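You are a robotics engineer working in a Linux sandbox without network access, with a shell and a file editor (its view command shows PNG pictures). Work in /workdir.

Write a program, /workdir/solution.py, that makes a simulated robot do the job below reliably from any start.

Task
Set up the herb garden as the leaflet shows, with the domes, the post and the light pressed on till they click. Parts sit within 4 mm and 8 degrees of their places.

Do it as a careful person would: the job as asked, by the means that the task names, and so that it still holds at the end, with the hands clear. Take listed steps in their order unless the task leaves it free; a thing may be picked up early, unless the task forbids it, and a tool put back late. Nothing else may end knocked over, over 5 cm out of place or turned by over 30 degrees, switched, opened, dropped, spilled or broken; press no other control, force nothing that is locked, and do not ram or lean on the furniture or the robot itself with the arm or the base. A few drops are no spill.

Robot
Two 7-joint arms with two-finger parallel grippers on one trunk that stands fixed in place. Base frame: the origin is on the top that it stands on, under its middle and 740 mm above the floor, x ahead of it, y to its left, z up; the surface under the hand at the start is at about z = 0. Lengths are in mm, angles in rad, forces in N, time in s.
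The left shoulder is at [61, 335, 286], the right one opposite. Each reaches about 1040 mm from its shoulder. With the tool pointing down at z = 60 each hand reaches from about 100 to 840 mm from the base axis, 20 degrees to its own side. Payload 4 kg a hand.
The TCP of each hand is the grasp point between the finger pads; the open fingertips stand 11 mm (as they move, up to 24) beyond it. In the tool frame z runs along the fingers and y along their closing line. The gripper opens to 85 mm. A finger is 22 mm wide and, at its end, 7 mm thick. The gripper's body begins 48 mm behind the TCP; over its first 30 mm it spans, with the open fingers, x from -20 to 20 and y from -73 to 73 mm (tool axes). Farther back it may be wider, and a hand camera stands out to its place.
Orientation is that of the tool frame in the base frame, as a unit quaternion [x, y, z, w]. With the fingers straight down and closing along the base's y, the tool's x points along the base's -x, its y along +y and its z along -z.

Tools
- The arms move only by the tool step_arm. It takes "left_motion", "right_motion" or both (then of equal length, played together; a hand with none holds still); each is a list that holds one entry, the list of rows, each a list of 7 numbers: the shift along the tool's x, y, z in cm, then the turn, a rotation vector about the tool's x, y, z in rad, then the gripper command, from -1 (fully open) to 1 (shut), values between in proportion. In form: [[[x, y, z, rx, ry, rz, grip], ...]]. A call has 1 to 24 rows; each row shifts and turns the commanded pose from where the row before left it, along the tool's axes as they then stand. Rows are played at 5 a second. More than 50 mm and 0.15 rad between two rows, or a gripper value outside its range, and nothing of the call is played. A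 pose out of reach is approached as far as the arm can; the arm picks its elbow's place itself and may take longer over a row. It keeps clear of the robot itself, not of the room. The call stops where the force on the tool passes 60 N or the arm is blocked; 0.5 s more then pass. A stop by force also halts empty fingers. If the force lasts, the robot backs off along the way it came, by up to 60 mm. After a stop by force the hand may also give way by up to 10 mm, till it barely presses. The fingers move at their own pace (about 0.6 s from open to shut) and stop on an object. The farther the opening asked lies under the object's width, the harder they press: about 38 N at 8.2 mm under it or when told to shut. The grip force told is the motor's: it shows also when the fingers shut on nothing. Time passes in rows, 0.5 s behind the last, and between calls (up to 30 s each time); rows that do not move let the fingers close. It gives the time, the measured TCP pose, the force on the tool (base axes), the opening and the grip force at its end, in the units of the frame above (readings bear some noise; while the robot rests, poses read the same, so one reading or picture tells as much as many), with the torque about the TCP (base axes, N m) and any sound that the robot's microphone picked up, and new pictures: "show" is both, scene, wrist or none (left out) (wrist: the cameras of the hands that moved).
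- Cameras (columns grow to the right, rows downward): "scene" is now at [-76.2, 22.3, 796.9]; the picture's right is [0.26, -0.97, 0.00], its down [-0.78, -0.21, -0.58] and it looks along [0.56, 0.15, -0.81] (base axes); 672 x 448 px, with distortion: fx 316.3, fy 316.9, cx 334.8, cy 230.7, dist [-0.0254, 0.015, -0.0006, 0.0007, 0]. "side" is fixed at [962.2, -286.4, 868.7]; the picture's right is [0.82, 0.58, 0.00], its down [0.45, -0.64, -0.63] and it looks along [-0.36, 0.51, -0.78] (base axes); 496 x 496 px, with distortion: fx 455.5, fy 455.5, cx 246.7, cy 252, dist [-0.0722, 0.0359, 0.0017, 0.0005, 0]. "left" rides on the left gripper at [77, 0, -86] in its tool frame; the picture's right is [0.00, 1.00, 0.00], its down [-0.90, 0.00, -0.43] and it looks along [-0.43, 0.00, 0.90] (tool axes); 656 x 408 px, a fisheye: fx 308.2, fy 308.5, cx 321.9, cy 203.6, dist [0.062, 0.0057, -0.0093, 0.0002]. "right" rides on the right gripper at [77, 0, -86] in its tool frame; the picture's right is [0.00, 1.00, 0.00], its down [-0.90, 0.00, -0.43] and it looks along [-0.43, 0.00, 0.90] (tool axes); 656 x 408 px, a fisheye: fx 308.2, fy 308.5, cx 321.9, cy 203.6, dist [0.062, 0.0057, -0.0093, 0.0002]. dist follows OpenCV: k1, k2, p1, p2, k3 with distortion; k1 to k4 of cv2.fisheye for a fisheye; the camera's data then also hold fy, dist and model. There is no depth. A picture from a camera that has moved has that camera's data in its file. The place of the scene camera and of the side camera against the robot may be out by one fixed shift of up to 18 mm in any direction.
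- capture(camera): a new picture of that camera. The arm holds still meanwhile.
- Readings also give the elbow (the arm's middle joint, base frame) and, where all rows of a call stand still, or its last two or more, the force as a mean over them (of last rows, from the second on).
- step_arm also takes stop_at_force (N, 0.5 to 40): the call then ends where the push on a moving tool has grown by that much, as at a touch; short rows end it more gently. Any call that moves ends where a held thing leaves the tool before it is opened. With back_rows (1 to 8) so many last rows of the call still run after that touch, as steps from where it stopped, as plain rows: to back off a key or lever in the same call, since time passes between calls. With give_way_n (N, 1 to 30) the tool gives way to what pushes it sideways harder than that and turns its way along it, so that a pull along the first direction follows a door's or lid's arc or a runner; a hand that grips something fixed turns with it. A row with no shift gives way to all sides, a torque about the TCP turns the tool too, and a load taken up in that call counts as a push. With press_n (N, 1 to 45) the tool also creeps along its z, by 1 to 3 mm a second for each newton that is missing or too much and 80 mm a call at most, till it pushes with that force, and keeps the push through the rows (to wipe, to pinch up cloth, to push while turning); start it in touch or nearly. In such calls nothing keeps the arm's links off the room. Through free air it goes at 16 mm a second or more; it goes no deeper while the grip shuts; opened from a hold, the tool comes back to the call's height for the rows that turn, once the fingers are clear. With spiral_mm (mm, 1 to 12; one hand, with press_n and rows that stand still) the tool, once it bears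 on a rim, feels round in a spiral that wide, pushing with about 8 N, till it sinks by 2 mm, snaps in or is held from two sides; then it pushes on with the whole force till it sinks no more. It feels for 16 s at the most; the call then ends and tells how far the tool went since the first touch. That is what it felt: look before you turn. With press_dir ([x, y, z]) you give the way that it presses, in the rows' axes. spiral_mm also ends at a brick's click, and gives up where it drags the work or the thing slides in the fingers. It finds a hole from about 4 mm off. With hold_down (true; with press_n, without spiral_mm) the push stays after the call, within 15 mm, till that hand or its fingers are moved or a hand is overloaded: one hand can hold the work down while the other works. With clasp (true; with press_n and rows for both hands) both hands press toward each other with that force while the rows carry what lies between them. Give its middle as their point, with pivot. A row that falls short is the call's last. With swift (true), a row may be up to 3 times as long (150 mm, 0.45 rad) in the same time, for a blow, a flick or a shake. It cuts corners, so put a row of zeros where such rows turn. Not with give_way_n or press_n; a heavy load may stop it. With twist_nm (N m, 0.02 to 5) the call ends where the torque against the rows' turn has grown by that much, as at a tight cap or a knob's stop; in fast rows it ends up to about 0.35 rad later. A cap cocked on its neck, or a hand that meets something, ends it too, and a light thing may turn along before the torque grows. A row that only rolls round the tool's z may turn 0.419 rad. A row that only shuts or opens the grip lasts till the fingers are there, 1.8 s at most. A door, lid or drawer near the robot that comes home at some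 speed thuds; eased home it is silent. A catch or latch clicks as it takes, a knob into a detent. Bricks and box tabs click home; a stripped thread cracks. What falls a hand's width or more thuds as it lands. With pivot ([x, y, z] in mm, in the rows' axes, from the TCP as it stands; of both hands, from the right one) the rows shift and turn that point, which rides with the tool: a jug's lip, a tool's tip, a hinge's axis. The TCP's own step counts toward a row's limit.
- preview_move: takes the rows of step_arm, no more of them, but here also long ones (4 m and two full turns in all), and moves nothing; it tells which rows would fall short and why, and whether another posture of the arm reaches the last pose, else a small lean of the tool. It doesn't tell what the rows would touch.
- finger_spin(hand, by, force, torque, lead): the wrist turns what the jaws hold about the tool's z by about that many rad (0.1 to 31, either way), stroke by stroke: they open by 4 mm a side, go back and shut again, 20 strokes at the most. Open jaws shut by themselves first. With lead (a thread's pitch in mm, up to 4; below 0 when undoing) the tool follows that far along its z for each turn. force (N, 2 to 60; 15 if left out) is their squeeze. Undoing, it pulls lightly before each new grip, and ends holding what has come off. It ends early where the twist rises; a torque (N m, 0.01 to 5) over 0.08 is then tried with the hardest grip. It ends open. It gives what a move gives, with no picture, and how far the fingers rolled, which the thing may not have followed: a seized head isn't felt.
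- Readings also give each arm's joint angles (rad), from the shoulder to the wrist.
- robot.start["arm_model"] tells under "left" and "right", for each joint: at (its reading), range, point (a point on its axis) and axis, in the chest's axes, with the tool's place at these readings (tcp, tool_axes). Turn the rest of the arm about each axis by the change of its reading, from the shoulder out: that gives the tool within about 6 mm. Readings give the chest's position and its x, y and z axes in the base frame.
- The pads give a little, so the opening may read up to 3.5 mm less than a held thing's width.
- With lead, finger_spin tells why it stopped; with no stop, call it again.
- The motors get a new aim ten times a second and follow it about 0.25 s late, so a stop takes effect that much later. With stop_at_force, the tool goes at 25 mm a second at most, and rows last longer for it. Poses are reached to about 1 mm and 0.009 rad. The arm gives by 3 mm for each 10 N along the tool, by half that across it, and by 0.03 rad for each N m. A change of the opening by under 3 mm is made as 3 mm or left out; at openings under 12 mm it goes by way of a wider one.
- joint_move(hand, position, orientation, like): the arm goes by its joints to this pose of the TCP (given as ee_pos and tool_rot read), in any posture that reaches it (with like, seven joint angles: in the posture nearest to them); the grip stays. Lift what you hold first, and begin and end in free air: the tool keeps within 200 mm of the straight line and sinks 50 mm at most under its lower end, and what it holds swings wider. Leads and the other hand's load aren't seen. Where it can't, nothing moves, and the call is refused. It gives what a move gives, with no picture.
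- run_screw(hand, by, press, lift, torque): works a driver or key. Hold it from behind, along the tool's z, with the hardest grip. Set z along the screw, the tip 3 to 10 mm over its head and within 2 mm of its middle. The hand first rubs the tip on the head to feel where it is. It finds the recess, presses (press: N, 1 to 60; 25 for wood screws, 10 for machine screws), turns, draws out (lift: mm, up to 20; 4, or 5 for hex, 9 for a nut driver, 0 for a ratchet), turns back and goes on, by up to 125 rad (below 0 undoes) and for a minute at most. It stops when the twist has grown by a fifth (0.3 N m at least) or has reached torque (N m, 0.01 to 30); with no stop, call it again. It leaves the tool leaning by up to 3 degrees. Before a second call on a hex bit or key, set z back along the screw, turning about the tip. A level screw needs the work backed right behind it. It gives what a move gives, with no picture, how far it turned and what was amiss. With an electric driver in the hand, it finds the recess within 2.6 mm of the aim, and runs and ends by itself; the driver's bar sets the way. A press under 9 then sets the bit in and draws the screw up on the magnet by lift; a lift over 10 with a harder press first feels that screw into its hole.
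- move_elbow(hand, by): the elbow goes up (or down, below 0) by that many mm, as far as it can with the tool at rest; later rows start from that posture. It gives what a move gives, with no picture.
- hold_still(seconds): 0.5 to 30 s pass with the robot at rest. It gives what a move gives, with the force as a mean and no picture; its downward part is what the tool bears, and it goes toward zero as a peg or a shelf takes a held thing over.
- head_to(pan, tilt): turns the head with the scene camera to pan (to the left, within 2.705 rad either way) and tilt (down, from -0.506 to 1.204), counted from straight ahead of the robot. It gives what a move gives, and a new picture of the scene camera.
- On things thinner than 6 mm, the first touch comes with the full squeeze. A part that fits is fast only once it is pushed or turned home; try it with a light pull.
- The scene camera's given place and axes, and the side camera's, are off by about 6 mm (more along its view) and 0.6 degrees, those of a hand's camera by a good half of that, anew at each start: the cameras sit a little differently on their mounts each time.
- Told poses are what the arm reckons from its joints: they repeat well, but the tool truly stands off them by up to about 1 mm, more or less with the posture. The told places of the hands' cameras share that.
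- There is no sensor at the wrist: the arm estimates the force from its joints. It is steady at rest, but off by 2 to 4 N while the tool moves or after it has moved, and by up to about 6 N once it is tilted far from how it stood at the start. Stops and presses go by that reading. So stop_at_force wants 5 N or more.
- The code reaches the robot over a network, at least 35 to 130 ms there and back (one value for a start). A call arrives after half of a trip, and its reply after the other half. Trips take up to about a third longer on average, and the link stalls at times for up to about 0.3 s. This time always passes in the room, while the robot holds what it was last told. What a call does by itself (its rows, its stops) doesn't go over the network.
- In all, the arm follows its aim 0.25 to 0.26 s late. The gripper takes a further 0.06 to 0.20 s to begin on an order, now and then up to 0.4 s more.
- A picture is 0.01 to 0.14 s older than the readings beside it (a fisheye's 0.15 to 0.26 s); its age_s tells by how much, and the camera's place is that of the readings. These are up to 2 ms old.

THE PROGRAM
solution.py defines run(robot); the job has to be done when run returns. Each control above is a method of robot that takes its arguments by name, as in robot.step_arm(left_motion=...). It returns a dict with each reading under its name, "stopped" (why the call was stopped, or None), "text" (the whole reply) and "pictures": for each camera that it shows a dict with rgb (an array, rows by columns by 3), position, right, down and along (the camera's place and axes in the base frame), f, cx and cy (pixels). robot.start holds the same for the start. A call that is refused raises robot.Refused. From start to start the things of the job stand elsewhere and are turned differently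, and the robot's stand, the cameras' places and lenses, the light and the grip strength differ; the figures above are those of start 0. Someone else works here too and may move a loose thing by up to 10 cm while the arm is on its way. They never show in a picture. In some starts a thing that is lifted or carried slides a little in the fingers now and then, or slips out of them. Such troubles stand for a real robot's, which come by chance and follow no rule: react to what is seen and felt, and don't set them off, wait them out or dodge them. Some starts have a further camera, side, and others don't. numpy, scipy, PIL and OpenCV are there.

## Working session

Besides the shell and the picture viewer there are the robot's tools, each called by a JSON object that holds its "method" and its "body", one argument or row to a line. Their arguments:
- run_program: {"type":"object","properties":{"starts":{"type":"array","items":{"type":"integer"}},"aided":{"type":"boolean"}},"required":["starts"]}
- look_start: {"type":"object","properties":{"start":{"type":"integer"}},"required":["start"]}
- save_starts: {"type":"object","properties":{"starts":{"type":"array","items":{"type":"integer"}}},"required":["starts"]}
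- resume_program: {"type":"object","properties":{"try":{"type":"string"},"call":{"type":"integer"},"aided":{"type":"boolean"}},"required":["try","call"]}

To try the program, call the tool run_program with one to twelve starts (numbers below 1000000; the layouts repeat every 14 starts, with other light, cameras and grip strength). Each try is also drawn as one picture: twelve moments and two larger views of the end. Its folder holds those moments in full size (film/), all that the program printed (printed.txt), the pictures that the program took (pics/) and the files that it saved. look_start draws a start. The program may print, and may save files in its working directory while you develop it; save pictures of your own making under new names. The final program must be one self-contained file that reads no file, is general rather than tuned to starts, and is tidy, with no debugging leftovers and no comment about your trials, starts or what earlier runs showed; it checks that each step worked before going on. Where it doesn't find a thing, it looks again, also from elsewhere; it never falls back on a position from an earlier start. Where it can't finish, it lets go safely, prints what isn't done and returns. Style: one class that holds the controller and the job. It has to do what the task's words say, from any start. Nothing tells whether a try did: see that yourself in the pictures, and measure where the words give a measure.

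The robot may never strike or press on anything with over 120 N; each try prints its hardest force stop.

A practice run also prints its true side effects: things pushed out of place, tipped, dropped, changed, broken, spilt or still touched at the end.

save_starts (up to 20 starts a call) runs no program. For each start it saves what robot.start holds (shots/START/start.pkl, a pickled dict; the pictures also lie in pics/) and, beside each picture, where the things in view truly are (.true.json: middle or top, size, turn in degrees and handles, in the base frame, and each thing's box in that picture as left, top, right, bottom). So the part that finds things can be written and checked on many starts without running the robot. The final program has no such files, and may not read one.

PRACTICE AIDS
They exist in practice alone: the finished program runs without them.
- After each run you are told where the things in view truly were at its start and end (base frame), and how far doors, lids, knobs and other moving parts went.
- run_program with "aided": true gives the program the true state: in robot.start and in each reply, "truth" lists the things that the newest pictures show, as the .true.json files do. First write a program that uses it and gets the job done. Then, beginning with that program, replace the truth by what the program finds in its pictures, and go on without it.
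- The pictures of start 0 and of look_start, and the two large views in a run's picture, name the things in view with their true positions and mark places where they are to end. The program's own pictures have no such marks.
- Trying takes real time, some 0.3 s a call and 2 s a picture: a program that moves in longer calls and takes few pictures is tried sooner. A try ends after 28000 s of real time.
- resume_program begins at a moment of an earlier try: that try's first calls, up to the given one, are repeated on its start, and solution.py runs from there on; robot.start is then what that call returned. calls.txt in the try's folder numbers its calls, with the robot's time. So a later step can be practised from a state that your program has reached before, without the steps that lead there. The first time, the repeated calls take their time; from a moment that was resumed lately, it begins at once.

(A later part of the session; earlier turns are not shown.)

```bash
cd /workdir; ls; wc -l dev/src/*.py; cat dev/mk.sh; cat dev/src/a_head.py dev/src/c_arm.py
```

```text
dev
pics
runs
shots
solution.py
start0
v
  197 dev/src/a_head.py
   68 dev/src/b2_lens.py
   45 dev/src/b3_colour.py
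  152 dev/src/b_shapes.py
  306 dev/src/c_arm.py
   77 dev/src/d1_look.py
  104 dev/src/d2_fit.py
  333 dev/src/d3_find.py
  182 dev/src/e_plan.py
  357 dev/src/f_job.py
 1821 total
#!/bin/bash
cd /workdir; if [ "$1" = final ]; then cat dev/src/*.py > solution.py; else cat dev/src/*.py dev/dbg.py $@ > solution.py; fi; python -c "import solution"
"""Sets up the herb garden with the left arm and the camera on its hand.

Lengths are in mm and poses are 4 x 4 matrices in the base frame. Every thing has a model made of convex
solids. The models are fitted to the pictures, before and after each grip, and the same solids keep the
hand clear of whatever it isn't meant to touch.
"""
from functools import lru_cache
from itertools import product
from types import SimpleNamespace

import cv2
import numpy as np
from scipy.ndimage import gaussian_filter1d
from scipy.spatial import ConvexHull
from scipy.spatial.transform import Rotation


class Record(SimpleNamespace):
    """A bundle of named values that equals only itself."""
    __eq__, __ne__, __hash__ = object.__eq__, object.__ne__, object.__hash__


# ---------------------------------------------------------------- geometry

def unit(v):
    return v / np.maximum(np.linalg.norm(v, axis=-1, keepdims=True), 1e-9)


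def shift(x=0.0, y=0.0, z=0.0):
    offset = np.stack(np.broadcast_arrays(x, y, z), -1)
    out = np.tile(np.eye(4), offset.shape[:-1] + (1, 1))
    out[..., :3, 3] = offset
    return out


def motion(offset, rotvec):
    """Poses from offsets and rotation vectors."""
    rotvec = np.asarray(rotvec, float)
    out = np.tile(np.eye(4), rotvec.shape[:-1] + (1, 1))
    out[..., :3, :3] = Rotation.from_rotvec(rotvec.reshape(-1, 3)).as_matrix().reshape(rotvec.shape + (3,))
    out[..., :3, 3] = offset
    return out


def turn(axis, degrees):
    return motion(0.0, np.radians(degrees)[..., None] * np.eye(3)["xyz".index(axis)])


def rotvec(pose):
    return Rotation.from_matrix(pose[..., :3, :3].reshape(-1, 3, 3)).as_rotvec().reshape(pose.shape[:-2] + (3,))


def inverse(pose):
    return np.linalg.inv(pose)


def apply(pose, points):
    return np.asarray(points, float) @ np.swapaxes(pose[..., :3, :3], -1, -2) + pose[..., None, :3, 3]


def apart(a, b):
    """The distance in mm and the angle in degrees between poses."""
    between = inverse(a) @ b
    return np.linalg.norm(between[..., :3, 3], axis=-1), np.degrees(np.linalg.norm(rotvec(between), axis=-1))


def between(a, b, shares):
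    """Poses on the straight way from a to b."""
    shares = np.asarray(shares, float)[:, None]
    step = inverse(a) @ b
    return a @ motion(shares * step[:3, 3], shares * rotvec(step))


def lean(pose):
    """The angle of a pose's z axis from the vertical, in degrees."""
    return np.degrees(np.arccos(np.clip(pose[..., 2, 2], -1, 1)))


def heading_of(pose):
    return np.degrees(np.arctan2(pose[..., 1, 0], pose[..., 0, 0]))


def pointing(x, y, z, heading, tilt=0.0):
    """A tool pose: fingers down, camera toward the heading, then tilted that way."""
    return shift(x, y, z) @ turn("z", heading) @ turn("y", -np.asarray(tilt)) @ turn("x", 180)


# ---------------------------------------------------------------- solids

def outline(half_x, half_y, radius, z, x=0.0, y=0.0):
    """A level rectangle with rounded corners, anticlockwise."""
    steps = 8 if radius else 1
    angle = (np.arange(4 * steps) + 0.5) * np.pi / 2 / steps
    way = np.c_[np.cos(angle), np.sin(angle)]
    points = np.sign(way) * [half_x - radius, half_y - radius] + way * radius / np.cos(angle[0]) + [x, y]
    return np.c_[points, np.full(len(points), float(z))]


def circle(radius, z, x=0.0):
    return outline(radius, radius, radius, z, x)


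def trapezium(near_half, far_half, half_y, z, y=0.0):
    return np.array([[far_half, y + half_y, z], [-far_half, y + half_y, z],
                     [-near_half, y - half_y, z], [near_half, y - half_y, z]], float)


def edge_points(starts, ends, first, second, spacing):
    """Points along edges, each with its edge's direction, its share of the length and both faces' normals."""
    length = np.linalg.norm(ends - starts, axis=1)
    pieces = np.ceil(length / spacing).astype(int)
    edge = np.repeat(np.arange(len(starts)), pieces)
    share = (np.arange(len(edge)) - np.repeat(np.cumsum(pieces) - pieces, pieces) + 0.5) / pieces[edge]
    along = (ends - starts)[edge]
    return Record(points=starts[edge] + share[:, None] * along, along=along / pieces[edge, None],
                  first=first[edge], second=second[edge])


def solid(*rings, colour=None, spacing=6.0):
    """The convex body through level outlines with equally many corners, given from the bottom up."""
    corner = np.array(rings)
    after = np.roll(corner, -1, 1)
    side = unit(np.cross(after[:-1] - corner[:-1] + after[1:] - corner[1:], corner[1:] - corner[:-1]))
    up = np.tile([0.0, 0.0, 1.0], (1, corner.shape[1], 1))
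    faces = np.concatenate([-up, side, up])
    edges = edge_points(*(np.concatenate([level.reshape(-1, 3), rising.reshape(-1, 3)]) for level, rising in
                          ((corner, corner[:-1]), (after, corner[1:]), (faces[:-1], np.roll(side, 1, 1)),
                           (faces[1:], side))), spacing)
    normals = np.vstack([-up[0, 0], side.reshape(-1, 3), up[0, 0]])
    corners = corner.reshape(-1, 3)
    return Record(corners=corners, normals=normals, offsets=(corners @ normals.T).max(0), edges=edges, colour=colour,
                  low=corners.min(0), high=corners.max(0))


def box(half_x, half_y, z0, z1, radius=0.0, x=0.0, y=0.0, **options):
    return solid(outline(half_x, half_y, radius, z0, x, y), outline(half_x, half_y, radius, z1, x, y), **options)


def lathe(*profile, **options):
    return solid(*(circle(radius, z) for radius, z in profile), **options)


def opening_rim(ring):
    """The edge of an opening in a top face."""
    up = np.tile([0.0, 0.0, 1.0], (len(ring), 1))
    return edge_points(ring, np.roll(ring, -1, 0), up, up, 5.0)


def distance(body, points, limit):
    """A lower bound of the points' distances from a solid, up to the limit."""
    out = np.full(points.shape[:-1], float(limit))
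    near = np.all((points > body.low - limit) & (points < body.high + limit), -1)
    if near.any():
        inner = points[near]
        planes = (inner @ body.normals.T - body.offsets).max(1)
        beyond = np.linalg.norm(np.maximum(np.maximum(body.low - inner, inner - body.high), 0), axis=1)
        out[near] = np.minimum(np.where(planes > 0, np.maximum(planes, beyond), planes), limit)
    return out


def thinned(points, spacing):
    return points[np.unique(np.round(points / spacing), axis=0, return_index=True)[1]]


def skin(solids, spacing):
    """Points that cover the corners and edges of solids."""
    return thinned(np.vstack([body.corners for body in solids] + [body.edges.points for body in solids]), spacing)


def fingertip(opening):
    """How far the fingertips stand beyond the TCP."""
    return np.sqrt(57.15 ** 2 - (opening / 2 - 4.93) ** 2) - 32.05


def finger_solids(opening):
    inner, tip, out = opening / 2, fingertip(opening), []
    for side in (1, -1):
        def ring(half_x, y0, y1, z):
            return outline(half_x, (y1 - y0) / 2, 0, z, y=side * (y0 + y1) / 2)
        out += [solid(ring(11, inner, inner + 12, tip - 37), ring(11, inner, inner + 7.5, tip), spacing=5.0),
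                solid(ring(20, inner - 3, inner + 32, tip - 58), ring(20, inner - 3, inner + 32, tip - 45),
                      ring(14, inner, inner + 20, tip - 35), spacing=9.0),
                solid(ring(20, 5, 69, -92), ring(20, inner - 3, inner + 32, tip - 58), spacing=12.0)]
    return out


CAMERA = (76.8, 0.0, -86.1)
PALM = [box(20, 30, -78, -50, spacing=8.0), box(36, 43, -100, -78, spacing=14.0),
        box(22, 22, -119, -75, x=83, spacing=11.0), box(14, 22, -130, -88, x=-51, spacing=11.0),
        box(45, 45, -175, -140, x=40, spacing=15.0), box(25, 16, -140, -105, x=60, spacing=15.0),
        lathe(*((46, z) for z in (-175, -150, -125, -100)))]
PALM_POINTS = np.vstack([skin(PALM[:-1], 5.0), PALM[-1].corners[::2]])


@lru_cache
def hand_points(opening):
    return np.vstack([skin(finger_solids(opening), 3.0), PALM_POINTS])


class Setback(Exception):
    """A step didn't go as planned; the job looks again and goes on from what it finds."""


class Stuck(Exception):
    """The job can't go on."""


class HerbGarden:
    """The arm's controller, what the hand camera tells about the table, and the job."""

    def __init__(self, robot):
        self.robot = robot
        self.reply = robot.start
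        self.opening = 85.0
        self.heard = ""
        self.things = [Record(kind=part, pose=None, last=None, in_hand=None, seated=part is TANK, clicked=False,
                              fell=False)
                       for part in [TANK, PARTS_BOARD, FAR_BOARD, DECK, POST, LIGHT, *3 * [BASKET, PLUG, DOME], LEAFLET]]
        self.tank = self.things[0]
        self.seats = self.list_seats()
        self.grip = None
        self.aim = None
        self.failed_aims = []
        self.table = None
        self.light_in_reach = False
        self.garden_measured = True
        self.held = None
        self.taken_from = None
        self.misses = 0
        self.grip_lists = {}
        self.chance = np.random.default_rng(0)
        self.biases = []
        self.mount = np.eye(4)
        self.gain = np.ones(3)
        self.calibrated = False
        self.read_arm_model(robot.start)
        self.note_bias(robot.start["pictures"]["left"])
        self.home = self.tool()

    # ------------------------------------------------------------ kinematics

    def read_arm_model(self, start):
        model = start["arm_model"]["left"]
        chest = np.eye(4)
        chest[:3] = np.c_[np.transpose(start["chest axes"]), start["chest position"]]
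        self.limits = np.array(model["range"], float).T
        self.joint_points = apply(chest, model["point"])
        self.joint_axes = unit(np.array(model["axis"]) @ chest[:3, :3].T)
        self.joint_readings = np.array(model["at"], float)
        self.model_tool = chest @ motion(model["tcp"], rotvec(np.transpose(model["tool_axes"])))
        tool, points, axes = self.forward(np.zeros((1, 7)))
        self.shoulder, self.straight_tool = points[0, 1], tool[0, :3, :3]
        self.links = np.diff([points[0, 1, 2], points[0, 3, 2], points[0, 5, 2], tool[0, 2, 3]])
        self.senses = np.sign(axes[0, :, 1] + axes[0, :, 2])

    def forward(self, joints):
        """The tool's poses, and a point on each joint's axis with that axis, for rows of joint angles."""
        steps = motion(0.0, (joints - self.joint_readings)[..., None] * self.joint_axes)
        steps[..., :3, 3] = self.joint_points - np.einsum("njab,jb->nja", steps[..., :3, :3], self.joint_points)
        for joint in range(1, 7):
            steps[:, joint] = steps[:, joint - 1] @ steps[:, joint]
        points = np.einsum("njab,jb->nja", steps[..., :3, :3], self.joint_points) + steps[..., :3, 3]
        return steps[:, 6] @ self.model_tool, points, np.einsum("njab,jb->nja", steps[..., :3, :3], self.joint_axes)

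    def elbow_up(self, tools):
        """Rough joint angles for tool poses, with the elbow straight above the line to the wrist."""
        upper, fore, hand = self.links
        way = tools[:, :3, 3] - hand * tools[:, :3, 2] - self.shoulder
        span = np.clip(np.linalg.norm(way, axis=1), 1.01 * abs(upper - fore), upper + fore - 1)
        heading = np.arctan2(way[:, 1], way[:, 0])
        pitch = (np.arctan2(np.hypot(way[:, 0], way[:, 1]), way[:, 2])
                 - np.arccos((upper ** 2 + span ** 2 - fore ** 2) / (2 * upper * span)))
        bend = np.arccos((span ** 2 - upper ** 2 - fore ** 2) / (2 * upper * fore))
        forearm = (turn("z", np.degrees(heading)) @ turn("y", np.degrees(pitch + bend)))[:, :3, :3]
        wrist = np.swapaxes(forearm, 1, 2) @ tools[:, :3, :3] @ self.straight_tool.T
        sense = np.where(wrist[:, 0, 2] < -0.5 * np.abs(wrist[:, 1, 2]), -1.0, 1.0)
        return self.senses * np.c_[heading, pitch, 0 * pitch, bend,
                                   np.arctan2(sense * wrist[:, 1, 2], sense * wrist[:, 0, 2]),
                                   sense * np.arccos(np.clip(wrist[:, 2, 2], -1, 1)),
                                   np.arctan2(sense * wrist[:, 2, 1], -sense * wrist[:, 2, 0])]

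    def solve(self, tools, joints=None, rounds=6, aiming=1.0):
        """Joint angles as near to the tool poses as the arm gets, and how far off they leave it.

        `aiming` tells how much the tool's orientation counts beside its place.
        """
        joints = self.elbow_up(tools) if joints is None else np.broadcast_to(joints, (len(tools), 7))
        for attempt in range(rounds + 1):
            joints = np.clip(joints, self.limits[0] + 0.03, self.limits[1] - 0.03)
            reached, points, axes = self.forward(joints)
            error = np.c_[(tools - reached)[:, :3, 3] / 300, aiming * rotvec(tools @ inverse(reached))]
            if attempt == rounds:
                return joints, 300 * np.linalg.norm(error, axis=1)
            jacobian = np.concatenate([np.cross(axes, reached[:, None, :3, 3] - points) / 300, aiming * axes], 2)
            normal = np.swapaxes(jacobian, 1, 2) @ jacobian + 3e-3 * np.eye(6)
            step = (jacobian @ np.linalg.solve(normal, error[..., None]))[..., 0]
            joints = joints + step / np.maximum(1, np.abs(step).max(1, keepdims=True) / 0.3)

    def strain(self, joints, miss):
        """A cost for postures near a limit, a stretched arm or a straight wrist; infinite out of reach."""
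        room = np.minimum(joints - self.limits[0], self.limits[1] - joints) - [0, 0, 0, 0, 0, 0, 0.15]
        cost = 40 * np.maximum(0.35 - room, 0).sum(1) + 20 * np.maximum(0.3 - np.abs(joints[:, 5]), 0)
        cost += 3 * np.maximum(np.abs(joints[:, 4]) - 1.2, 0)
        return np.where((miss < 1.5) & (room.min(1) > 0.06), cost, np.inf)

    def distrust(self, tools):
        """A cost for tool poses like those at which something has gone wrong."""
        cost = np.zeros(len(tools))
        for aim in self.failed_aims:
            length, angle = apart(aim, tools)
            cost += 8 * (length < 80) * np.maximum(1 - angle / 40, 0)
        return cost

    # ------------------------------------------------------------ keeping clear

    def gaps(self, tools, points, things, limit=30.0):
        """For each tool pose, the least distance from points that ride on the tool to the things."""
        least = np.full(len(tools), limit)
        for thing in things:
            local = inverse(thing.pose) @ tools
            middle = apply(inverse(local), [thing.kind.middle])[:, 0]
            outside = np.maximum(np.maximum(points.min(0) - middle, middle - points.max(0)), 0)
            near = np.linalg.norm(outside, axis=1) < thing.kind.radius + limit
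            if near.any():
                placed = apply(local[near], points).astype(np.float32)
                for body in thing.kind.solids:
                    least[near] = np.minimum(least[near], distance(body, placed, limit).min(1))
        return least

    def obstacles(self, *but):
        things = [thing for thing in self.things if thing.pose is not None and thing is not self.held
                  and not any(thing is other for other in but)]
        return things + [Record(kind=TRUNK, pose=np.eye(4))]

    def skyline(self):
        """By how much the things stand, or last stood, higher than loose parts do."""
        known = [(thing.last if thing.pose is None else thing.pose, thing.kind) for thing in self.things
                 if thing is not self.held and thing.kind not in SCENERY and (thing.pose is not None or not thing.fell)]
        return max([0] + [apply(pose, part.corners)[:, 2].max() - 120 for pose, part in known if pose is not None])

    def hazards(self):
        """What the arm stays away from; while a thing is lost, that is all the room where it could be."""
        lost = any(thing.pose is None for thing in self.things)
        return self.obstacles() + [Record(kind=UNKNOWN, pose=shift(z=self.skyline()))] * lost

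    def moving_points(self, *openings):
        """Points that cover the hand, as it is and at the openings, and what it holds."""
        load = [apply(self.held.in_hand, self.held.kind.skin)] if self.held else []
        return np.vstack([hand_points(opening) for opening in {round(self.width()), *openings}] + load)

    def room(self, tools, points, things):
        """The least distance from points that ride on the tool to the things and the table."""
        height = (tools[:, 2, :3] @ points.T).min(1) + tools[:, 2, 3]
        return np.minimum(height, self.gaps(tools, points, things))

    def arm_room(self, joints, things):
        """The least distance from the forearm and the wrist to the things and the table."""
        tools, points, _ = self.forward(joints)
        flange = apply(tools, [[0, 0, -190]])[:, 0]
        shares = np.linspace(0, 1, 6)[:, None, None]
        spine = np.concatenate([points[:, 3] + shares * (points[:, 5] - points[:, 3]),
                                points[:, 5] + shares[1::2] * (flange - points[:, 5])])
        least = np.minimum(spine[..., 2], 80.0)
        for thing in things:
            local = apply(inverse(thing.pose), spine.reshape(-1, 3)).reshape(spine.shape)
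            for body in thing.kind.solids:
                least = np.minimum(least, distance(body, local, 80.0))
        return least.min(0) - 50

    # ------------------------------------------------------------ moving

    def reading(self, hand):
        return motion(self.reply[hand + "_ee_pos"], Rotation.from_quat(self.reply[hand + "_tool_rot"]).as_rotvec())

    def note_bias(self, picture):
        """The tool's readings stand off the camera's told places by a steady shift; each picture measures it."""
        self.biases.append(picture["position"] - apply(self.reading("left"), [CAMERA])[0])

    def tool(self, hand="left"):
        return shift(*np.mean(self.biases, 0)) @ self.reading(hand)

    def joints(self):
        return np.array(self.reply["left_joint angles"], float)

    def width(self):
        return self.reply["left_gripper_width"]

    def force(self):
        return np.array(self.reply["left_contact_force"], float)

    def play(self, poses, hand="left", **options):
        """Plays one row to each pose in turn; returns why the arm stopped short, or None."""
        grip = float(np.clip(1 - 2 * self.opening / 85, -1, 1)) if hand == "left" else -1.0
        for first in range(0, len(poses), 22):
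            chain = self.densified(np.concatenate([[self.tool(hand)], poses[first:first + 22]]))
            steps = inverse(chain[:-1]) @ chain[1:]
            rows = np.c_[steps[:, :3, 3] / 10, rotvec(steps), np.full(len(steps), grip)].tolist()
            for row in range(0, len(rows), 24):
                self.reply = self.robot.step_arm(**{hand + "_motion": [rows[row:row + 24]]}, **options)
                self.heard += "".join(line for line in self.reply["text"].splitlines() if line.startswith("heard"))
                if self.reply["stopped"]:
                    return self.reply["stopped"]
        return None

    @staticmethod
    def densified(chain):
        """The chain of poses with every step short enough for a row."""
        length, angle = apart(chain[:-1], chain[1:])
        pieces = np.ceil(np.maximum(np.maximum(length / 49, angle / 8.4), 1e-6)).astype(int)
        return np.concatenate([chain[:1]] + [between(a, b, np.arange(1, n + 1) / n)
                                             for a, b, n in zip(chain[:-1], chain[1:], pieces)])

    def line(self, goal, step=25.0, hand="left", **options):
        start = self.tool(hand)
        length, angle = apart(start, goal)
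        count = max(1, int(np.ceil(max(length / step, angle / 5))))
        return self.play(between(start, goal, np.arange(1, count + 1) / count), hand, **options)

    def settle(self, goal, point=(0.0, 0.0, 0.0), tolerance=0.6):
        """Goes the last little way to a pose, then makes up for what a point on the tool falls short by."""
        self.expect_free(self.line(goal, 12.0, **({"stop_at_force": 10} if self.held is None else {})))
        for _ in range(3):
            miss = (apply(goal, [point]) - apply(self.tool(), [point]))[0]
            if np.linalg.norm(miss) < tolerance:
                return
            self.expect_free(self.line(shift(*miss) @ self.tool()))
        if np.linalg.norm(miss) > 3:
            raise Setback("the arm doesn't get to its pose")

    def set_jaws(self, opening):
        self.opening = opening
        self.play([self.tool()] * 2)

    @staticmethod
    def expect_free(stopped):
        if stopped:
            raise Setback(stopped)

    def heights(self, first, last, share):
        """Heights along a way, from the lowest choice to the highest; a load stays low for as long as it can."""
        def ramp(along):
            return np.sin(np.pi / 2 * np.clip(4 * along, 0, 1))

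        choices = [first + (top - first) * ramp(share - delay) - (top - last) * (1 - ramp(1 - share))
                   for top in max(first, last) + np.array([0, 20, 45, 80, 130, 200, 280])
                   for delay in ((0.0, 0.2, 0.4) if self.held and top > first else (0.0,))]
        return sorted(choices + [np.interp(share, [0.1, 0.9], [first, last])], key=np.mean)

    def route(self, goal, goal_joints):
        """Tool poses that lead to the goal over everything on the table, as low as leaves good room."""
        start, start_joints = self.tool(), self.joints()
        points, things = self.moving_points(max(self.opening, round(self.width()))), self.hazards()
        share = np.linspace(0, 1, 41)[:, None]
        progress = np.clip((share - 0.1) / 0.8, 0, 1)
        seeds = start_joints + progress * (goal_joints - start_joints)
        swung = self.forward(seeds)[0]
        level = swung.copy()
        level[:, :3, 3] = start[:3, 3] + progress * (goal - start)[:3, 3]
        at_ends = np.minimum(self.room(np.array([start, goal]), points, things),
                             self.arm_room(np.array([start_joints, goal_joints]), things)) - 0.5
        from_ends = np.minimum(share, 1 - share)[:, 0]
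        wanted = np.minimum(np.where(share[:, 0] < 0.5, *at_ends) + 80 * from_ends, 22)
        best = None
        for height in self.heights(start[2, 3], goal[2, 3], share[:, 0]):
            for base, aiming in ((level, 1.0), (swung, 1.0), (level, 0.0), (swung, 0.0)):
                joints, _ = self.solve(shift(z=height - base[:, 2, 3]) @ base, seeds, 8, aiming)
                tools = self.forward(joints)[0]
                lack = np.maximum(wanted - np.minimum(self.room(tools, points, things),
                                                      self.arm_room(joints, things)), 0).max()
                if np.abs(np.diff(joints, axis=0)).max() < 0.45 and (best is None or lack < best[0] - 1):
                    best = lack, joints, tools
            if best and best[0] < 1:
                break
        if best is None or best[0] > 12:
            raise Setback("no clear way for the arm")
        _, joints, tools = best
        tools[0], tools[-1] = start, goal
        length, angle = apart(tools[:-1], tools[1:])
        pace = np.max([length / 40, angle / 7, np.abs(np.diff(joints, axis=0)).max(1) / 0.11], 0) + 1e-6
        clock = np.r_[0, np.cumsum(pace * np.interp(from_ends[1:], [0, 0.12], [2.0, 1.0]))]
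        count = int(np.ceil(clock[-1]))
        index = np.minimum(np.interp(np.arange(1, count + 1) / count * clock[-1], clock, np.arange(41)), 40 - 1e-9)
        return np.array([between(tools[int(i)], tools[int(i) + 1], [i % 1])[0] for i in index])

    def travel(self, goal, opening=None):
        """Goes to a pose; with an opening, the empty fingers take that on the way."""
        self.aim = goal
        if opening is not None:
            if self.gaps(self.tool()[None], self.moving_points(0.0, 40.0, opening), self.obstacles())[0] < 3:
                self.rise()
            self.opening = opening
        joints, miss = self.solve(goal[None])
        if miss[0] > 3:
            raise Setback("a pose is out of reach")
        self.expect_free(self.play(self.route(goal, joints[0])))
        length, angle = apart(self.tool(), goal)
        if length > 15 or angle > 4:
            raise Setback("the arm fell short of its pose")

    def park_right_hand(self):
        start = self.tool("right")
        self.line(shift(z=430 - start[2, 3]) @ start, 40.0, "right")
        self.line(shift(*(np.array([450, -260, 430]) - start[:3, 3])) @ start, 45.0, "right")
```

```bash
cd /workdir; cat dev/src/b2_lens.py dev/src/b3_colour.py dev/src/b_shapes.py dev/src/d1_look.py
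```

```text
# ---------------------------------------------------------------- pictures

def to_pixels(lens, local):
    """The fisheye's pixels for points in the camera's frame."""
    off_axis = np.hypot(local[..., 0], local[..., 1])
    angle = np.minimum(np.arctan2(off_axis, local[..., 2]), 1.5)
    scale = angle * np.polyval(lens.curve, angle * angle) / np.maximum(off_axis, 1e-9)
    return lens.centre + lens.focal * scale[..., None] * local[..., :2]


def to_rays(lens, pixels):
    flat = (pixels - lens.centre) / lens.focal
    angle = bent = np.linalg.norm(flat, axis=-1, keepdims=True)
    for _ in range(6):
        angle = bent / np.polyval(lens.curve, angle * angle)
    return np.concatenate([unit(flat) * np.sin(angle), np.cos(angle)], -1)


def project(view, points):
    return to_pixels(view.lens, (points - view.camera[:3, 3]) @ view.camera[:3, :3])


def sample(image, pixels):
    """An image's values between its pixels; zero outside it."""
    flat = pixels.reshape(-1, 2).astype(np.float32)
    padded = np.zeros((len(flat) // 1024 + 1, 1024, 2), np.float32)
    padded.reshape(-1, 2)[:len(flat)] = flat
    values = cv2.remap(image, padded, None, cv2.INTER_LINEAR)
    return values.reshape(-1, *image.shape[2:])[:len(flat)].reshape(pixels.shape[:-1] + image.shape[2:])


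def shadow(view, solids, pose, grow=0):
    """The pixels that solids cover."""
    mask = np.zeros(view.image.shape[:2], np.uint8)
    for body in solids:
        points = apply(pose, np.vstack([body.corners, body.edges.points]))
        ahead = unit(points - view.camera[:3, 3]) @ view.camera[:3, 2] > 0.2
        if ahead.sum() > 2:
            cv2.fillConvexPoly(mask, cv2.convexHull(np.round(project(view, points[ahead])).astype(np.int32)), 1)
    return cv2.dilate(mask, np.ones((2 * grow + 1,) * 2, np.uint8)) if grow else mask


def blocked(eye, points, solids, pose):
    """Whether solids stand between the eye and the points."""
    back = inverse(pose)
    eye, points = apply(back, [eye])[0], apply(back, points)
    way = points - eye
    length = np.linalg.norm(way, axis=1)
    out = np.zeros(len(points), bool)
    for body in solids:
        middle = (body.low + body.high) / 2 - eye
        near = np.flatnonzero(np.linalg.norm(np.cross(way, middle), axis=1) / length
                              < np.linalg.norm(body.high - body.low) / 2)
        slope = way[near] @ body.normals.T
        with np.errstate(divide="ignore", invalid="ignore"):
            crossing = (body.offsets - 0.3 - body.normals @ eye) / slope
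        enter = np.where(slope <= 0, crossing, 0).max(1, initial=0)
        leave = np.where(slope > 0, crossing, 1).min(1, initial=1)
        out[near] |= (enter < leave) & (enter < 1 - 0.5 / length[near])
    return out


def ground(view, pixels, height):
    """Where the rays of pixels meet a level plane."""
    rays = to_rays(view.lens, pixels) @ view.camera[:3, :3].T
    return view.camera[:3, 3] + rays * ((height - view.camera[2, 3]) / np.minimum(rays[..., 2], -0.02))[..., None]


# Each colour's log red/green, log blue/green and log green, how the first two follow the third, and the spreads.
PALETTE = {"wood": ([0.115, -0.215, 4.7], [-0.08, 0.10], [0.035, 0.045, 0.45]),
           "green": ([-0.215, -0.19, 4.2], [0.0, 0.03], [0.04, 0.055, 0.5]),
           "brown": ([0.37, -0.27, 3.15], [0.0, -0.06], [0.10, 0.10, 0.45]),
           "blue": ([-0.17, 0.045, 4.85], [0.0, 0.0], [0.035, 0.04, 0.3]),
           "white": ([-0.02, 0.01, 4.6], [-0.06, 0.05], [0.035, 0.04, 0.55]),
           "black": ([0.03, 0.03, 2.6], [0.0, 0.0], [0.11, 0.11, 0.38])}


def colour_shares(image):
    """For each colour, how likely each pixel of a white-balanced picture has it."""
    red, green, blue = cv2.split(np.log(image + 6))
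    shares = {}
    for name, (middle, slope, spread) in PALETTE.items():
        light = green - middle[2]
        miss = (((red - green - middle[0] - slope[0] * light) / spread[0]) ** 2
                + ((blue - green - middle[1] - slope[1] * light) / spread[1]) ** 2 + (light / spread[2]) ** 2)
        shares[name] = (1 + miss / 8) ** -5
    total = sum(shares.values()) + 3e-4
    return {name: share / total for name, share in shares.items()}


MOUNT_SPREAD = (4, 4, 4, 0.5, 0.5, 0.5)
FLAT = (8, 8, 0.05, 0.03, 0.03, 6)
LOOSE = (8, 8, 4, 8, 8, 10)
IN_SEAT = (1.5, 1.5, 3, 2, 2, 2)
STEADY = (1.5, 1.5, 0.7, 0.05, 0.05, 0.3)
CELL = 5.0
GRID = np.stack(np.meshgrid(np.arange(70, 1180, CELL), np.arange(-140, 470, CELL), np.arange(0, 150, CELL),
                            indexing="ij"), -1).astype(np.float32)


def template(part, rest):
    """Pairs of points for a resting thing, one just inside it and one beside it, and the colour of the first."""
    coloured = [body for body in part.solids if body.colour]
    chance, corners = np.random.default_rng(0), apply(rest, np.vstack([body.corners for body in coloured]))
    inner = chance.uniform(corners.min(0), corners.max(0), (20000, 3))
    angle = chance.uniform(0, 2 * np.pi, len(inner))
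    pairs = np.stack([inner, inner + (10 + part.radius / 20) * np.c_[np.cos(angle), np.sin(angle), 0 * angle]], 1)
    depth = np.array([distance(body, apply(inverse(rest), inner), 20.0) for body in coloured])
    beside = np.min([distance(body, apply(inverse(rest), pairs[:, 1]), 20.0) for body in part.solids], 0)
    good = np.flatnonzero((depth.min(0) < -2) & (beside > 4) & (inner[:, 2] < 130))[:160]
    return pairs[good], np.array([list(PALETTE).index(body.colour) for body in coloured])[depth[:, good].argmin(0)]


# ---------------------------------------------------------------- the things

BOARD_TOP = 10.0
DECK_TOP = 82.0
SOCKET_Y = 73.5
HOLES = (-86.0, 0.0, 86.0)
RIB_X = 43.0


def visible_edges(solids, rims):
    """The edge points of the coloured solids and of the rims, without those that lie within another solid."""
    groups = [(body.edges, body.colour, body) for body in solids if body.colour] + [(rim, "", None) for rim in rims]
    keep = [np.all([distance(other, edges.points, 1.0) > 0.3 for other in solids if other is not body] + [
        np.ones(len(edges.points), bool)], 0) if body else slice(None) for edges, _, body in groups]
    merged = Record(**{name: np.vstack([np.empty((0, 3))] + [getattr(group[0], name)[kept] for group, kept in
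                                                             zip(groups, keep)])
                       for name in ("points", "along", "first", "second")})
    merged.colour = np.concatenate([[]] + [np.full(len(group[0].points[kept]), group[1])
                                           for group, kept in zip(groups, keep)])
    merged.sharp = (merged.colour == "") | ((merged.first * merged.second).sum(1) < 0.7)
    return merged


def kind(name, solids, rims=(), lies=(), rests=(), tilts=(0,), rolls=(0,), twins=(np.eye(4),), round=False):
    """A kind of thing.

    Other than upright, it can be set down turned about its x axis by `lies`, and is often found turned by `rests`.
    After a fall it may be turned by any of the `tilts` about x and `rolls` about y. `twins` are moves that hardly show.
    """
    corners = np.vstack([body.corners for body in solids])
    middle = (corners.min(0) + corners.max(0)) / 2

    def resting(tilts, rolls=(0,)):
        ways = [turn("x", tilt) @ turn("y", roll) @ shift(*-middle) for tilt in tilts for roll in rolls]
        return [shift(z=-apply(way, corners)[:, 2].min()) @ way for way in ways]

    return Record(name=name, solids=solids, edges=visible_edges(solids, rims), corners=corners, middle=middle,
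                  radius=np.linalg.norm(corners - middle, axis=1).max(), skin=skin(solids, 7.0), round=round,
                  stands=resting((0, *lies)), rests=resting((0, *lies, *rests)), tumbles=resting(tilts, rolls),
                  twins=twins)


ANY_TILT = range(0, 181, 20)
TANK = kind("tank", [box(135, 58, 0, 78, 28, colour="white"), box(21.8, 16.5, 0, 78, y=SOCKET_Y, colour="white")],
            [opening_rim(outline(131.3, 54.2, 26, 78)), opening_rim(trapezium(14.7, 10.6, 9.5, 78, SOCKET_Y))],
            twins=turn("z", [0, 180]))
DECK = kind("deck", [box(134.8, 58, 5.5, 10, 28, colour="black"), box(130, 53, 0, 5.5, 24, colour="black"),
                     box(2.5, 17, 10, 23, x=RIB_X), box(2.5, 17, 10, 23, x=-RIB_X)],
            [opening_rim(circle(19.7, 10, x)) for x in HOLES], tilts=range(-45, 46, 15), rolls=range(-24, 25, 12))
BASKET = kind("basket", [lathe((12.3, 0), (19.5, 39), colour="white"), lathe((24.6, 39), (24.6, 41), colour="white"),
                         lathe((21.8, 41), (21.8, 52), colour="white")], [opening_rim(circle(18.1, 52))],
              lies=[74], rests=[180], tilts=ANY_TILT, round=True)
PLUG = kind("plug", [lathe((8, 0), (14.3, 40), (14.3, 56), colour="brown")], lies=[82], rests=[180],
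            tilts=ANY_TILT, round=True)
DOME = kind("dome", [lathe((24.3, 0), (24.4, 11.5), (23.3, 17), (21.2, 22.3), (16.7, 27.8), colour="blue")],
            lies=[113], rests=[20, 180], tilts=ANY_TILT, round=True)
POST = kind("post", [solid(trapezium(14, 10, 9, 0), trapezium(14, 10, 9, 35), colour="black"),
                     solid(trapezium(11.3, 7.9, 6.8, 35), trapezium(11.3, 7.9, 6.8, 199), colour="white")],
            rests=[90], tilts=range(30, 151, 12), twins=turn("z", [0, 102, 180, 258]))
LIGHT = kind("light", [box(115, 26.5, 2, 20, 23, colour="white"), box(15.7, 17, 5, 20, y=43, colour="white"),
                       box(19, 14.4, 0, 22, y=SOCKET_Y, colour="white")],
             tilts=range(-80, 81, 20), rolls=range(-36, 37, 12))
PARTS_BOARD = kind("parts board", [box(130, 150, 0, 9.5, 12, colour="green"), box(18, 115, 9.5, 24, x=-22),
                                   box(16, 3, 9.5, 26, x=104, y=62), box(16, 3, 9.5, 26, x=104, y=-29)],
                   [opening_rim(shift(y=y)[:3, 3] + circle(11.4, 24, -22)) for y in (-90, 0, 90)],
                   twins=turn("z", [0, 90, 180, 270]))
FAR_BOARD = kind("far board", [box(140, 150, 0, 9.5, 12, colour="green")], twins=turn("z", [0, 90]))

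LEAFLET = kind("leaflet", [solid(outline(210, 10, 0, 0, y=-10), outline(210, 8, 0, 8, y=-12), colour="white"),
                           solid(outline(210, 1, 0, 8, y=-5), outline(210, 1, 0, 80, y=-41), colour="white"),
                           solid(outline(210, 95, 0, 0, y=-97), outline(210, 2, 0, 268, y=-137))],
               twins=shift(np.arange(-80, 81, 40)))

SCENERY = (PARTS_BOARD, FAR_BOARD, LEAFLET)

# Room that the left hand leaves to its own arm's foot and to the head's mast.
TRUNK = kind("trunk", [box(50, 50, 0, 340, 50, x=60, y=332), box(60, 60, 0, 900, 60, x=-25)])


def grip_family(point, headings, pitches, width, depth, squeeze, play, cost=0.0, fits=True, aside=0.0, skew=0.0):
    """Grips that close on a point of a thing, `depth` behind the fingertips.

    The jaws come `play` wider than the thing and shut to `squeeze` under its width. With `aside`, a pitched
    finger meets the point that much nearer to its lower corner. With `skew` they come turned by that angle and
    straighten the thing as they shut. `fits` tells whether the grips serve to fit the thing.
    """
    def tool(heading, pitch):
        return pointing(*point, heading, pitch) @ shift(x=aside * np.sign(pitch), z=depth - fingertip(width))

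    return [Record(tool=tool(heading + skew, pitch), hold=tool(heading, pitch), width=width,
                   wide=min(width + play, 85.0), shut=max(width - squeeze, 0.0), cost=cost + min(abs(pitch), 80) / 12,
                   fits=fits)
            for heading in headings for pitch in pitches]


def both_ways(*angles):
    return [sign * angle for angle in angles for sign in (1, -1)]


def low_grips(x, y, headings, pitches, width, floor, **options):
    """Grips on a low thing whose fingers end just over the floor, however they are pitched."""
    return [grip for pitch in pitches for grip in
            grip_family((x, y, floor + 11 * abs(np.sin(np.radians(pitch)))), headings, [pitch], width, 0.0, **options)]


AROUND = range(0, 360, 15)
DECK.grips = [grip for x in (RIB_X, -RIB_X) for grip in
              low_grips(x, 0, (90, 270), [0] + both_ways(8, 16, 24), 5.0, 12.0, squeeze=5, play=26)]
UPTURNED = both_ways(*range(90, 180, 15)) + [180]
BASKET.grips = (grip_family((0, 0, 48.5), AROUND, [0, 10, -10], 43.5, 4.0, 5, 22)
                + grip_family((0, 0, 48.5), AROUND, both_ways(*range(20, 81, 10)), 49.0, 9.0, 6, 18, 1.0)
                + grip_family((0, 0, 37), AROUND, UPTURNED, 49.0, 7.0, 6, 18, fits=False))
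PLUG.grips = (grip_family((0, 0, 49), AROUND, [0] + both_ways(*range(10, 81, 10)), 29.0, 6.5, 5, 20)
              + grip_family((0, 0, 43), AROUND, UPTURNED, 29.0, 5.0, 5, 20, fits=False)
              + grip_family((0, 0, 12), AROUND, UPTURNED[-5:], 22.0, 6.0, 6, 20, 5.0, fits=False))
DOME.grips = (grip_family((0, 0, 2.5), AROUND, [0], 48.0, 0.0, 9, 18)
              + grip_family((0, 0, 4.0), AROUND, both_ways(10), 48.0, 0.0, 9, 18, 1.0)
              + [grip for pitch in (20, 30, 40) for grip in
                 grip_family((0, 0, 2 + 5 * np.sin(np.radians(pitch))), AROUND, both_ways(pitch), 48.0, 0.0, 9, 18,
                             pitch / 10, aside=6.0)]
              + grip_family((0, 0, 13), AROUND, both_ways(50, 60, 70), 48.0, 6.0, 9, 18, 12.0)
              + grip_family((0, 0, 10), AROUND, both_ways(75) + UPTURNED, 48.0, 7.0, 9, 18, fits=False))
POST.grips = (grip_family((0, 0, 188), (0, 180), [0] + both_ways(10, 20, 30), 14.0, 14.0, 14, 26)
              + [grip for z, depth, (heading, width) in product((95, 115, 140, 185), (9.5, 5.5, 3.5), ((90, 24), (0, 14)))
                 for grip in grip_family((0, 0, z), (heading, heading + 180), both_ways(70, 80, 90), width, depth,
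                                         width, 24, 9.5 - depth + (z - 95) / 5, False)])
LIGHT.grips = (low_grips(0, SOCKET_Y, (90, 270), [0] + both_ways(10, 20, 30), 38.0, 4.0, squeeze=38, play=24)
               + [grip for skew in (0, 12, -12, 24, -24) for x, y, heading, width in
                  ((0, SOCKET_Y, 90, 38.0), (0, 46, 90, 30.0), (42, 0, 0, 54.0), (-42, 0, 0, 54.0),
                   (70, 0, 0, 54.0), (-70, 0, 0, 54.0))
                  for grip in low_grips(x, y, (heading, heading + 180), (0, 25, 40, 50, 56, 61), width, 2.5,
                                        squeeze=width, play=26 + abs(skew), fits=False, skew=skew,
                                        cost=abs(skew) / 3 + np.hypot(x, y - 10) / 20)])

# For each part: how far above its seat it is brought, a rim can catch it and it is surely inside, the height on the
# part of what surrounds the seat, the push that sets it (N), and where a part that clicks can be pressed from above.
for _part, *_values in ((DECK, 35, 6, 3.5, 0, 8, None), (BASKET, 60, 39, 5, 39, 0, None), (PLUG, 70, 49, 5, 49, 0, None),
                        (DOME, 40, 9, 4, -1, 22, (0, 0, 28.5)), (POST, 55, 28, 16, 0, 30, (0, 0, 199)),
                        (LIGHT, 40, 17, 12.5, 0, 34, (0, SOCKET_Y, 22))):
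    _part.lead, _part.entry, _part.inside, _part.ledge, _part.push, _part.button = _values
APPROACH = 55.0
LIFT = 45.0
REGRIP_COST = 20.0

# Places, headings and tilts of the tool from which the hand camera sees the whole work area from all sides.
SURVEY = [(520, 330, 200, -90, 40), (330, 170, 230, -80, 0), (300, 300, 200, -130, 15), (400, 200, 200, 0, 15),
          (500, 200, 190, 0, -25), (600, 170, 250, -50, 20), (760, 260, 200, -20, 40), (850, 150, 190, 20, 50),
          (570, 230, 250, 60, 25), (560, 100, 200, 90, 40), (380, 100, 190, 95, 25), (340, 250, 240, 90, 0)]
UNKNOWN = kind("unknown", [box(520, 200, 0, 120, x=620, y=200),
                           solid(outline(320, 125, 0, 0, 580, -100), outline(320, 55, 0, 280, 580, -170))])

    # ------------------------------------------------------------ taking pictures

    def look(self):
        self.reply = self.robot.hold_still(seconds=0.5)
        if self.held:
            self.held.pose = self.tool() @ self.held.in_hand
        picture = self.robot.capture(camera="left")["pictures"]["left"]
        self.note_bias(picture)
        return self.make_view(picture, self.tool(), self.width())

    def look_from(self, tools):
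        """Views from those of the tool poses that the arm gets to."""
        views = []
        for tool in tools:
            try:
                self.travel(tool)
            except Setback:
                self.rise()
            views.append(self.look())
            if self.held:
                views[-1].clear *= shadow(views[-1], self.held.kind.solids, self.held.pose, 5) == 0
        return views

    def vantages(self, point, count, away=170.0):
        """Tool poses from which the camera sees a point from sides as different as can be."""
        heading, tilt = (grid.ravel() for grid in np.meshgrid(np.arange(0, 360, 30), [-15, 0, 20, 40, 55]))
        tools = np.concatenate([pointing(*point, heading, tilt) @ shift(z=-back) for back in (0, 70, 140) + np.array(away)])
        joints, miss = self.solve(tools)
        things, eyes = self.hazards(), apply(tools, [CAMERA])[:, 0]
        cost = (self.strain(joints, miss) + np.linalg.norm(eyes - point, axis=1) / 30 + np.tile(tilt, 3) / 15
                + 8 * np.maximum(joints[:, 0] - 0.9, 0))
        points = self.moving_points(0.0, 40.0, 85.0)
        room = np.min([self.room(shift(z=up) @ tools, points, things) for up in (0, 40, 80, 120)], 0)
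        cost[(room < 20) | (self.arm_room(joints, things) < 15)] = np.inf
        for thing in self.obstacles():
            if min(distance(body, apply(inverse(thing.pose), [point]), 15.0)[0] for body in thing.kind.solids) > 10:
                cost += 15 * np.array([blocked(eye, [point], thing.kind.solids, thing.pose)[0] for eye in eyes])
        ways, chosen, at = unit(eyes - point), [], self.joints()
        while len(chosen) < count and np.isfinite(cost).any():
            chosen.append(np.argmin(cost + 1.5 * np.abs(joints - at).max(1)))
            cost = cost + 25 * np.exp((ways @ ways[chosen[-1]] - 1) / 0.15)
            at = joints[chosen[-1]]
        return tools[chosen]

    def make_view(self, picture, tool, width):
        told = motion(picture["position"], rotvec(np.c_[picture["right"], picture["down"], picture["along"]]))
        lens = Record(centre=np.array([picture["cx"], picture["cy"]]), focal=np.array([picture["f"], picture["fy"]]),
                      curve=np.r_[picture["dist"][::-1], 1.0])
        view = Record(told=told, lens=lens, tool=tool, width=width,
                      plain=cv2.GaussianBlur(picture["rgb"].astype(np.float32), (0, 0), 0.6))
        self.develop(view)
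        return view

    def develop(self, view):
        """Balances a view's colours, and marks the pixels that neither the fingers nor the lens's rim hide."""
        view.camera = view.told @ self.mount
        view.image = view.plain * self.gain.astype(np.float32)
        view.shares = colour_shares(view.image)
        rows, columns = view.image.shape[:2]
        across, down = np.meshgrid(np.arange(columns), np.arange(rows))
        aside = np.abs(across - view.lens.centre[0])
        inside = (np.hypot(aside, down - view.lens.centre[1]) < 0.525 * columns) & ((down < 0.9 * rows) | (aside < 35))
        fingers = shadow(view, finger_solids(view.width), view.tool, 3 if self.calibrated else 12)
        view.clear = (inside & (fingers == 0)).astype(np.float32)

    def balance(self, views):
        """Sets the colour gains by the table's wood."""
        floor = np.stack(np.meshgrid(np.arange(150, 1000, 10), np.arange(-20, 380, 10), 0), -1).reshape(-1, 3)
        colours = np.vstack([sample(view.plain, pixels)[sample(view.clear, pixels) > 0.99]
                             for view in views for pixels in [project(view, floor)]]) + 1
        tints = np.log(colours[:, ::2] / colours[:, 1:2])
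        tint = np.array([0.22, -0.3])
        for reach in (0.2, 0.15, 0.1, 0.08, 0.08, 0.08):
            wood = (np.linalg.norm(tints - tint, axis=1) < reach) & (colours[:, 1] > np.median(colours[:, 1]) * 0.7)
            tint = np.median(tints[wood], 0)
        self.gain = np.exp([0.12 - tint[0], 0, -0.23 - tint[1]]) * 110 / np.median(colours[wood, 1])
```

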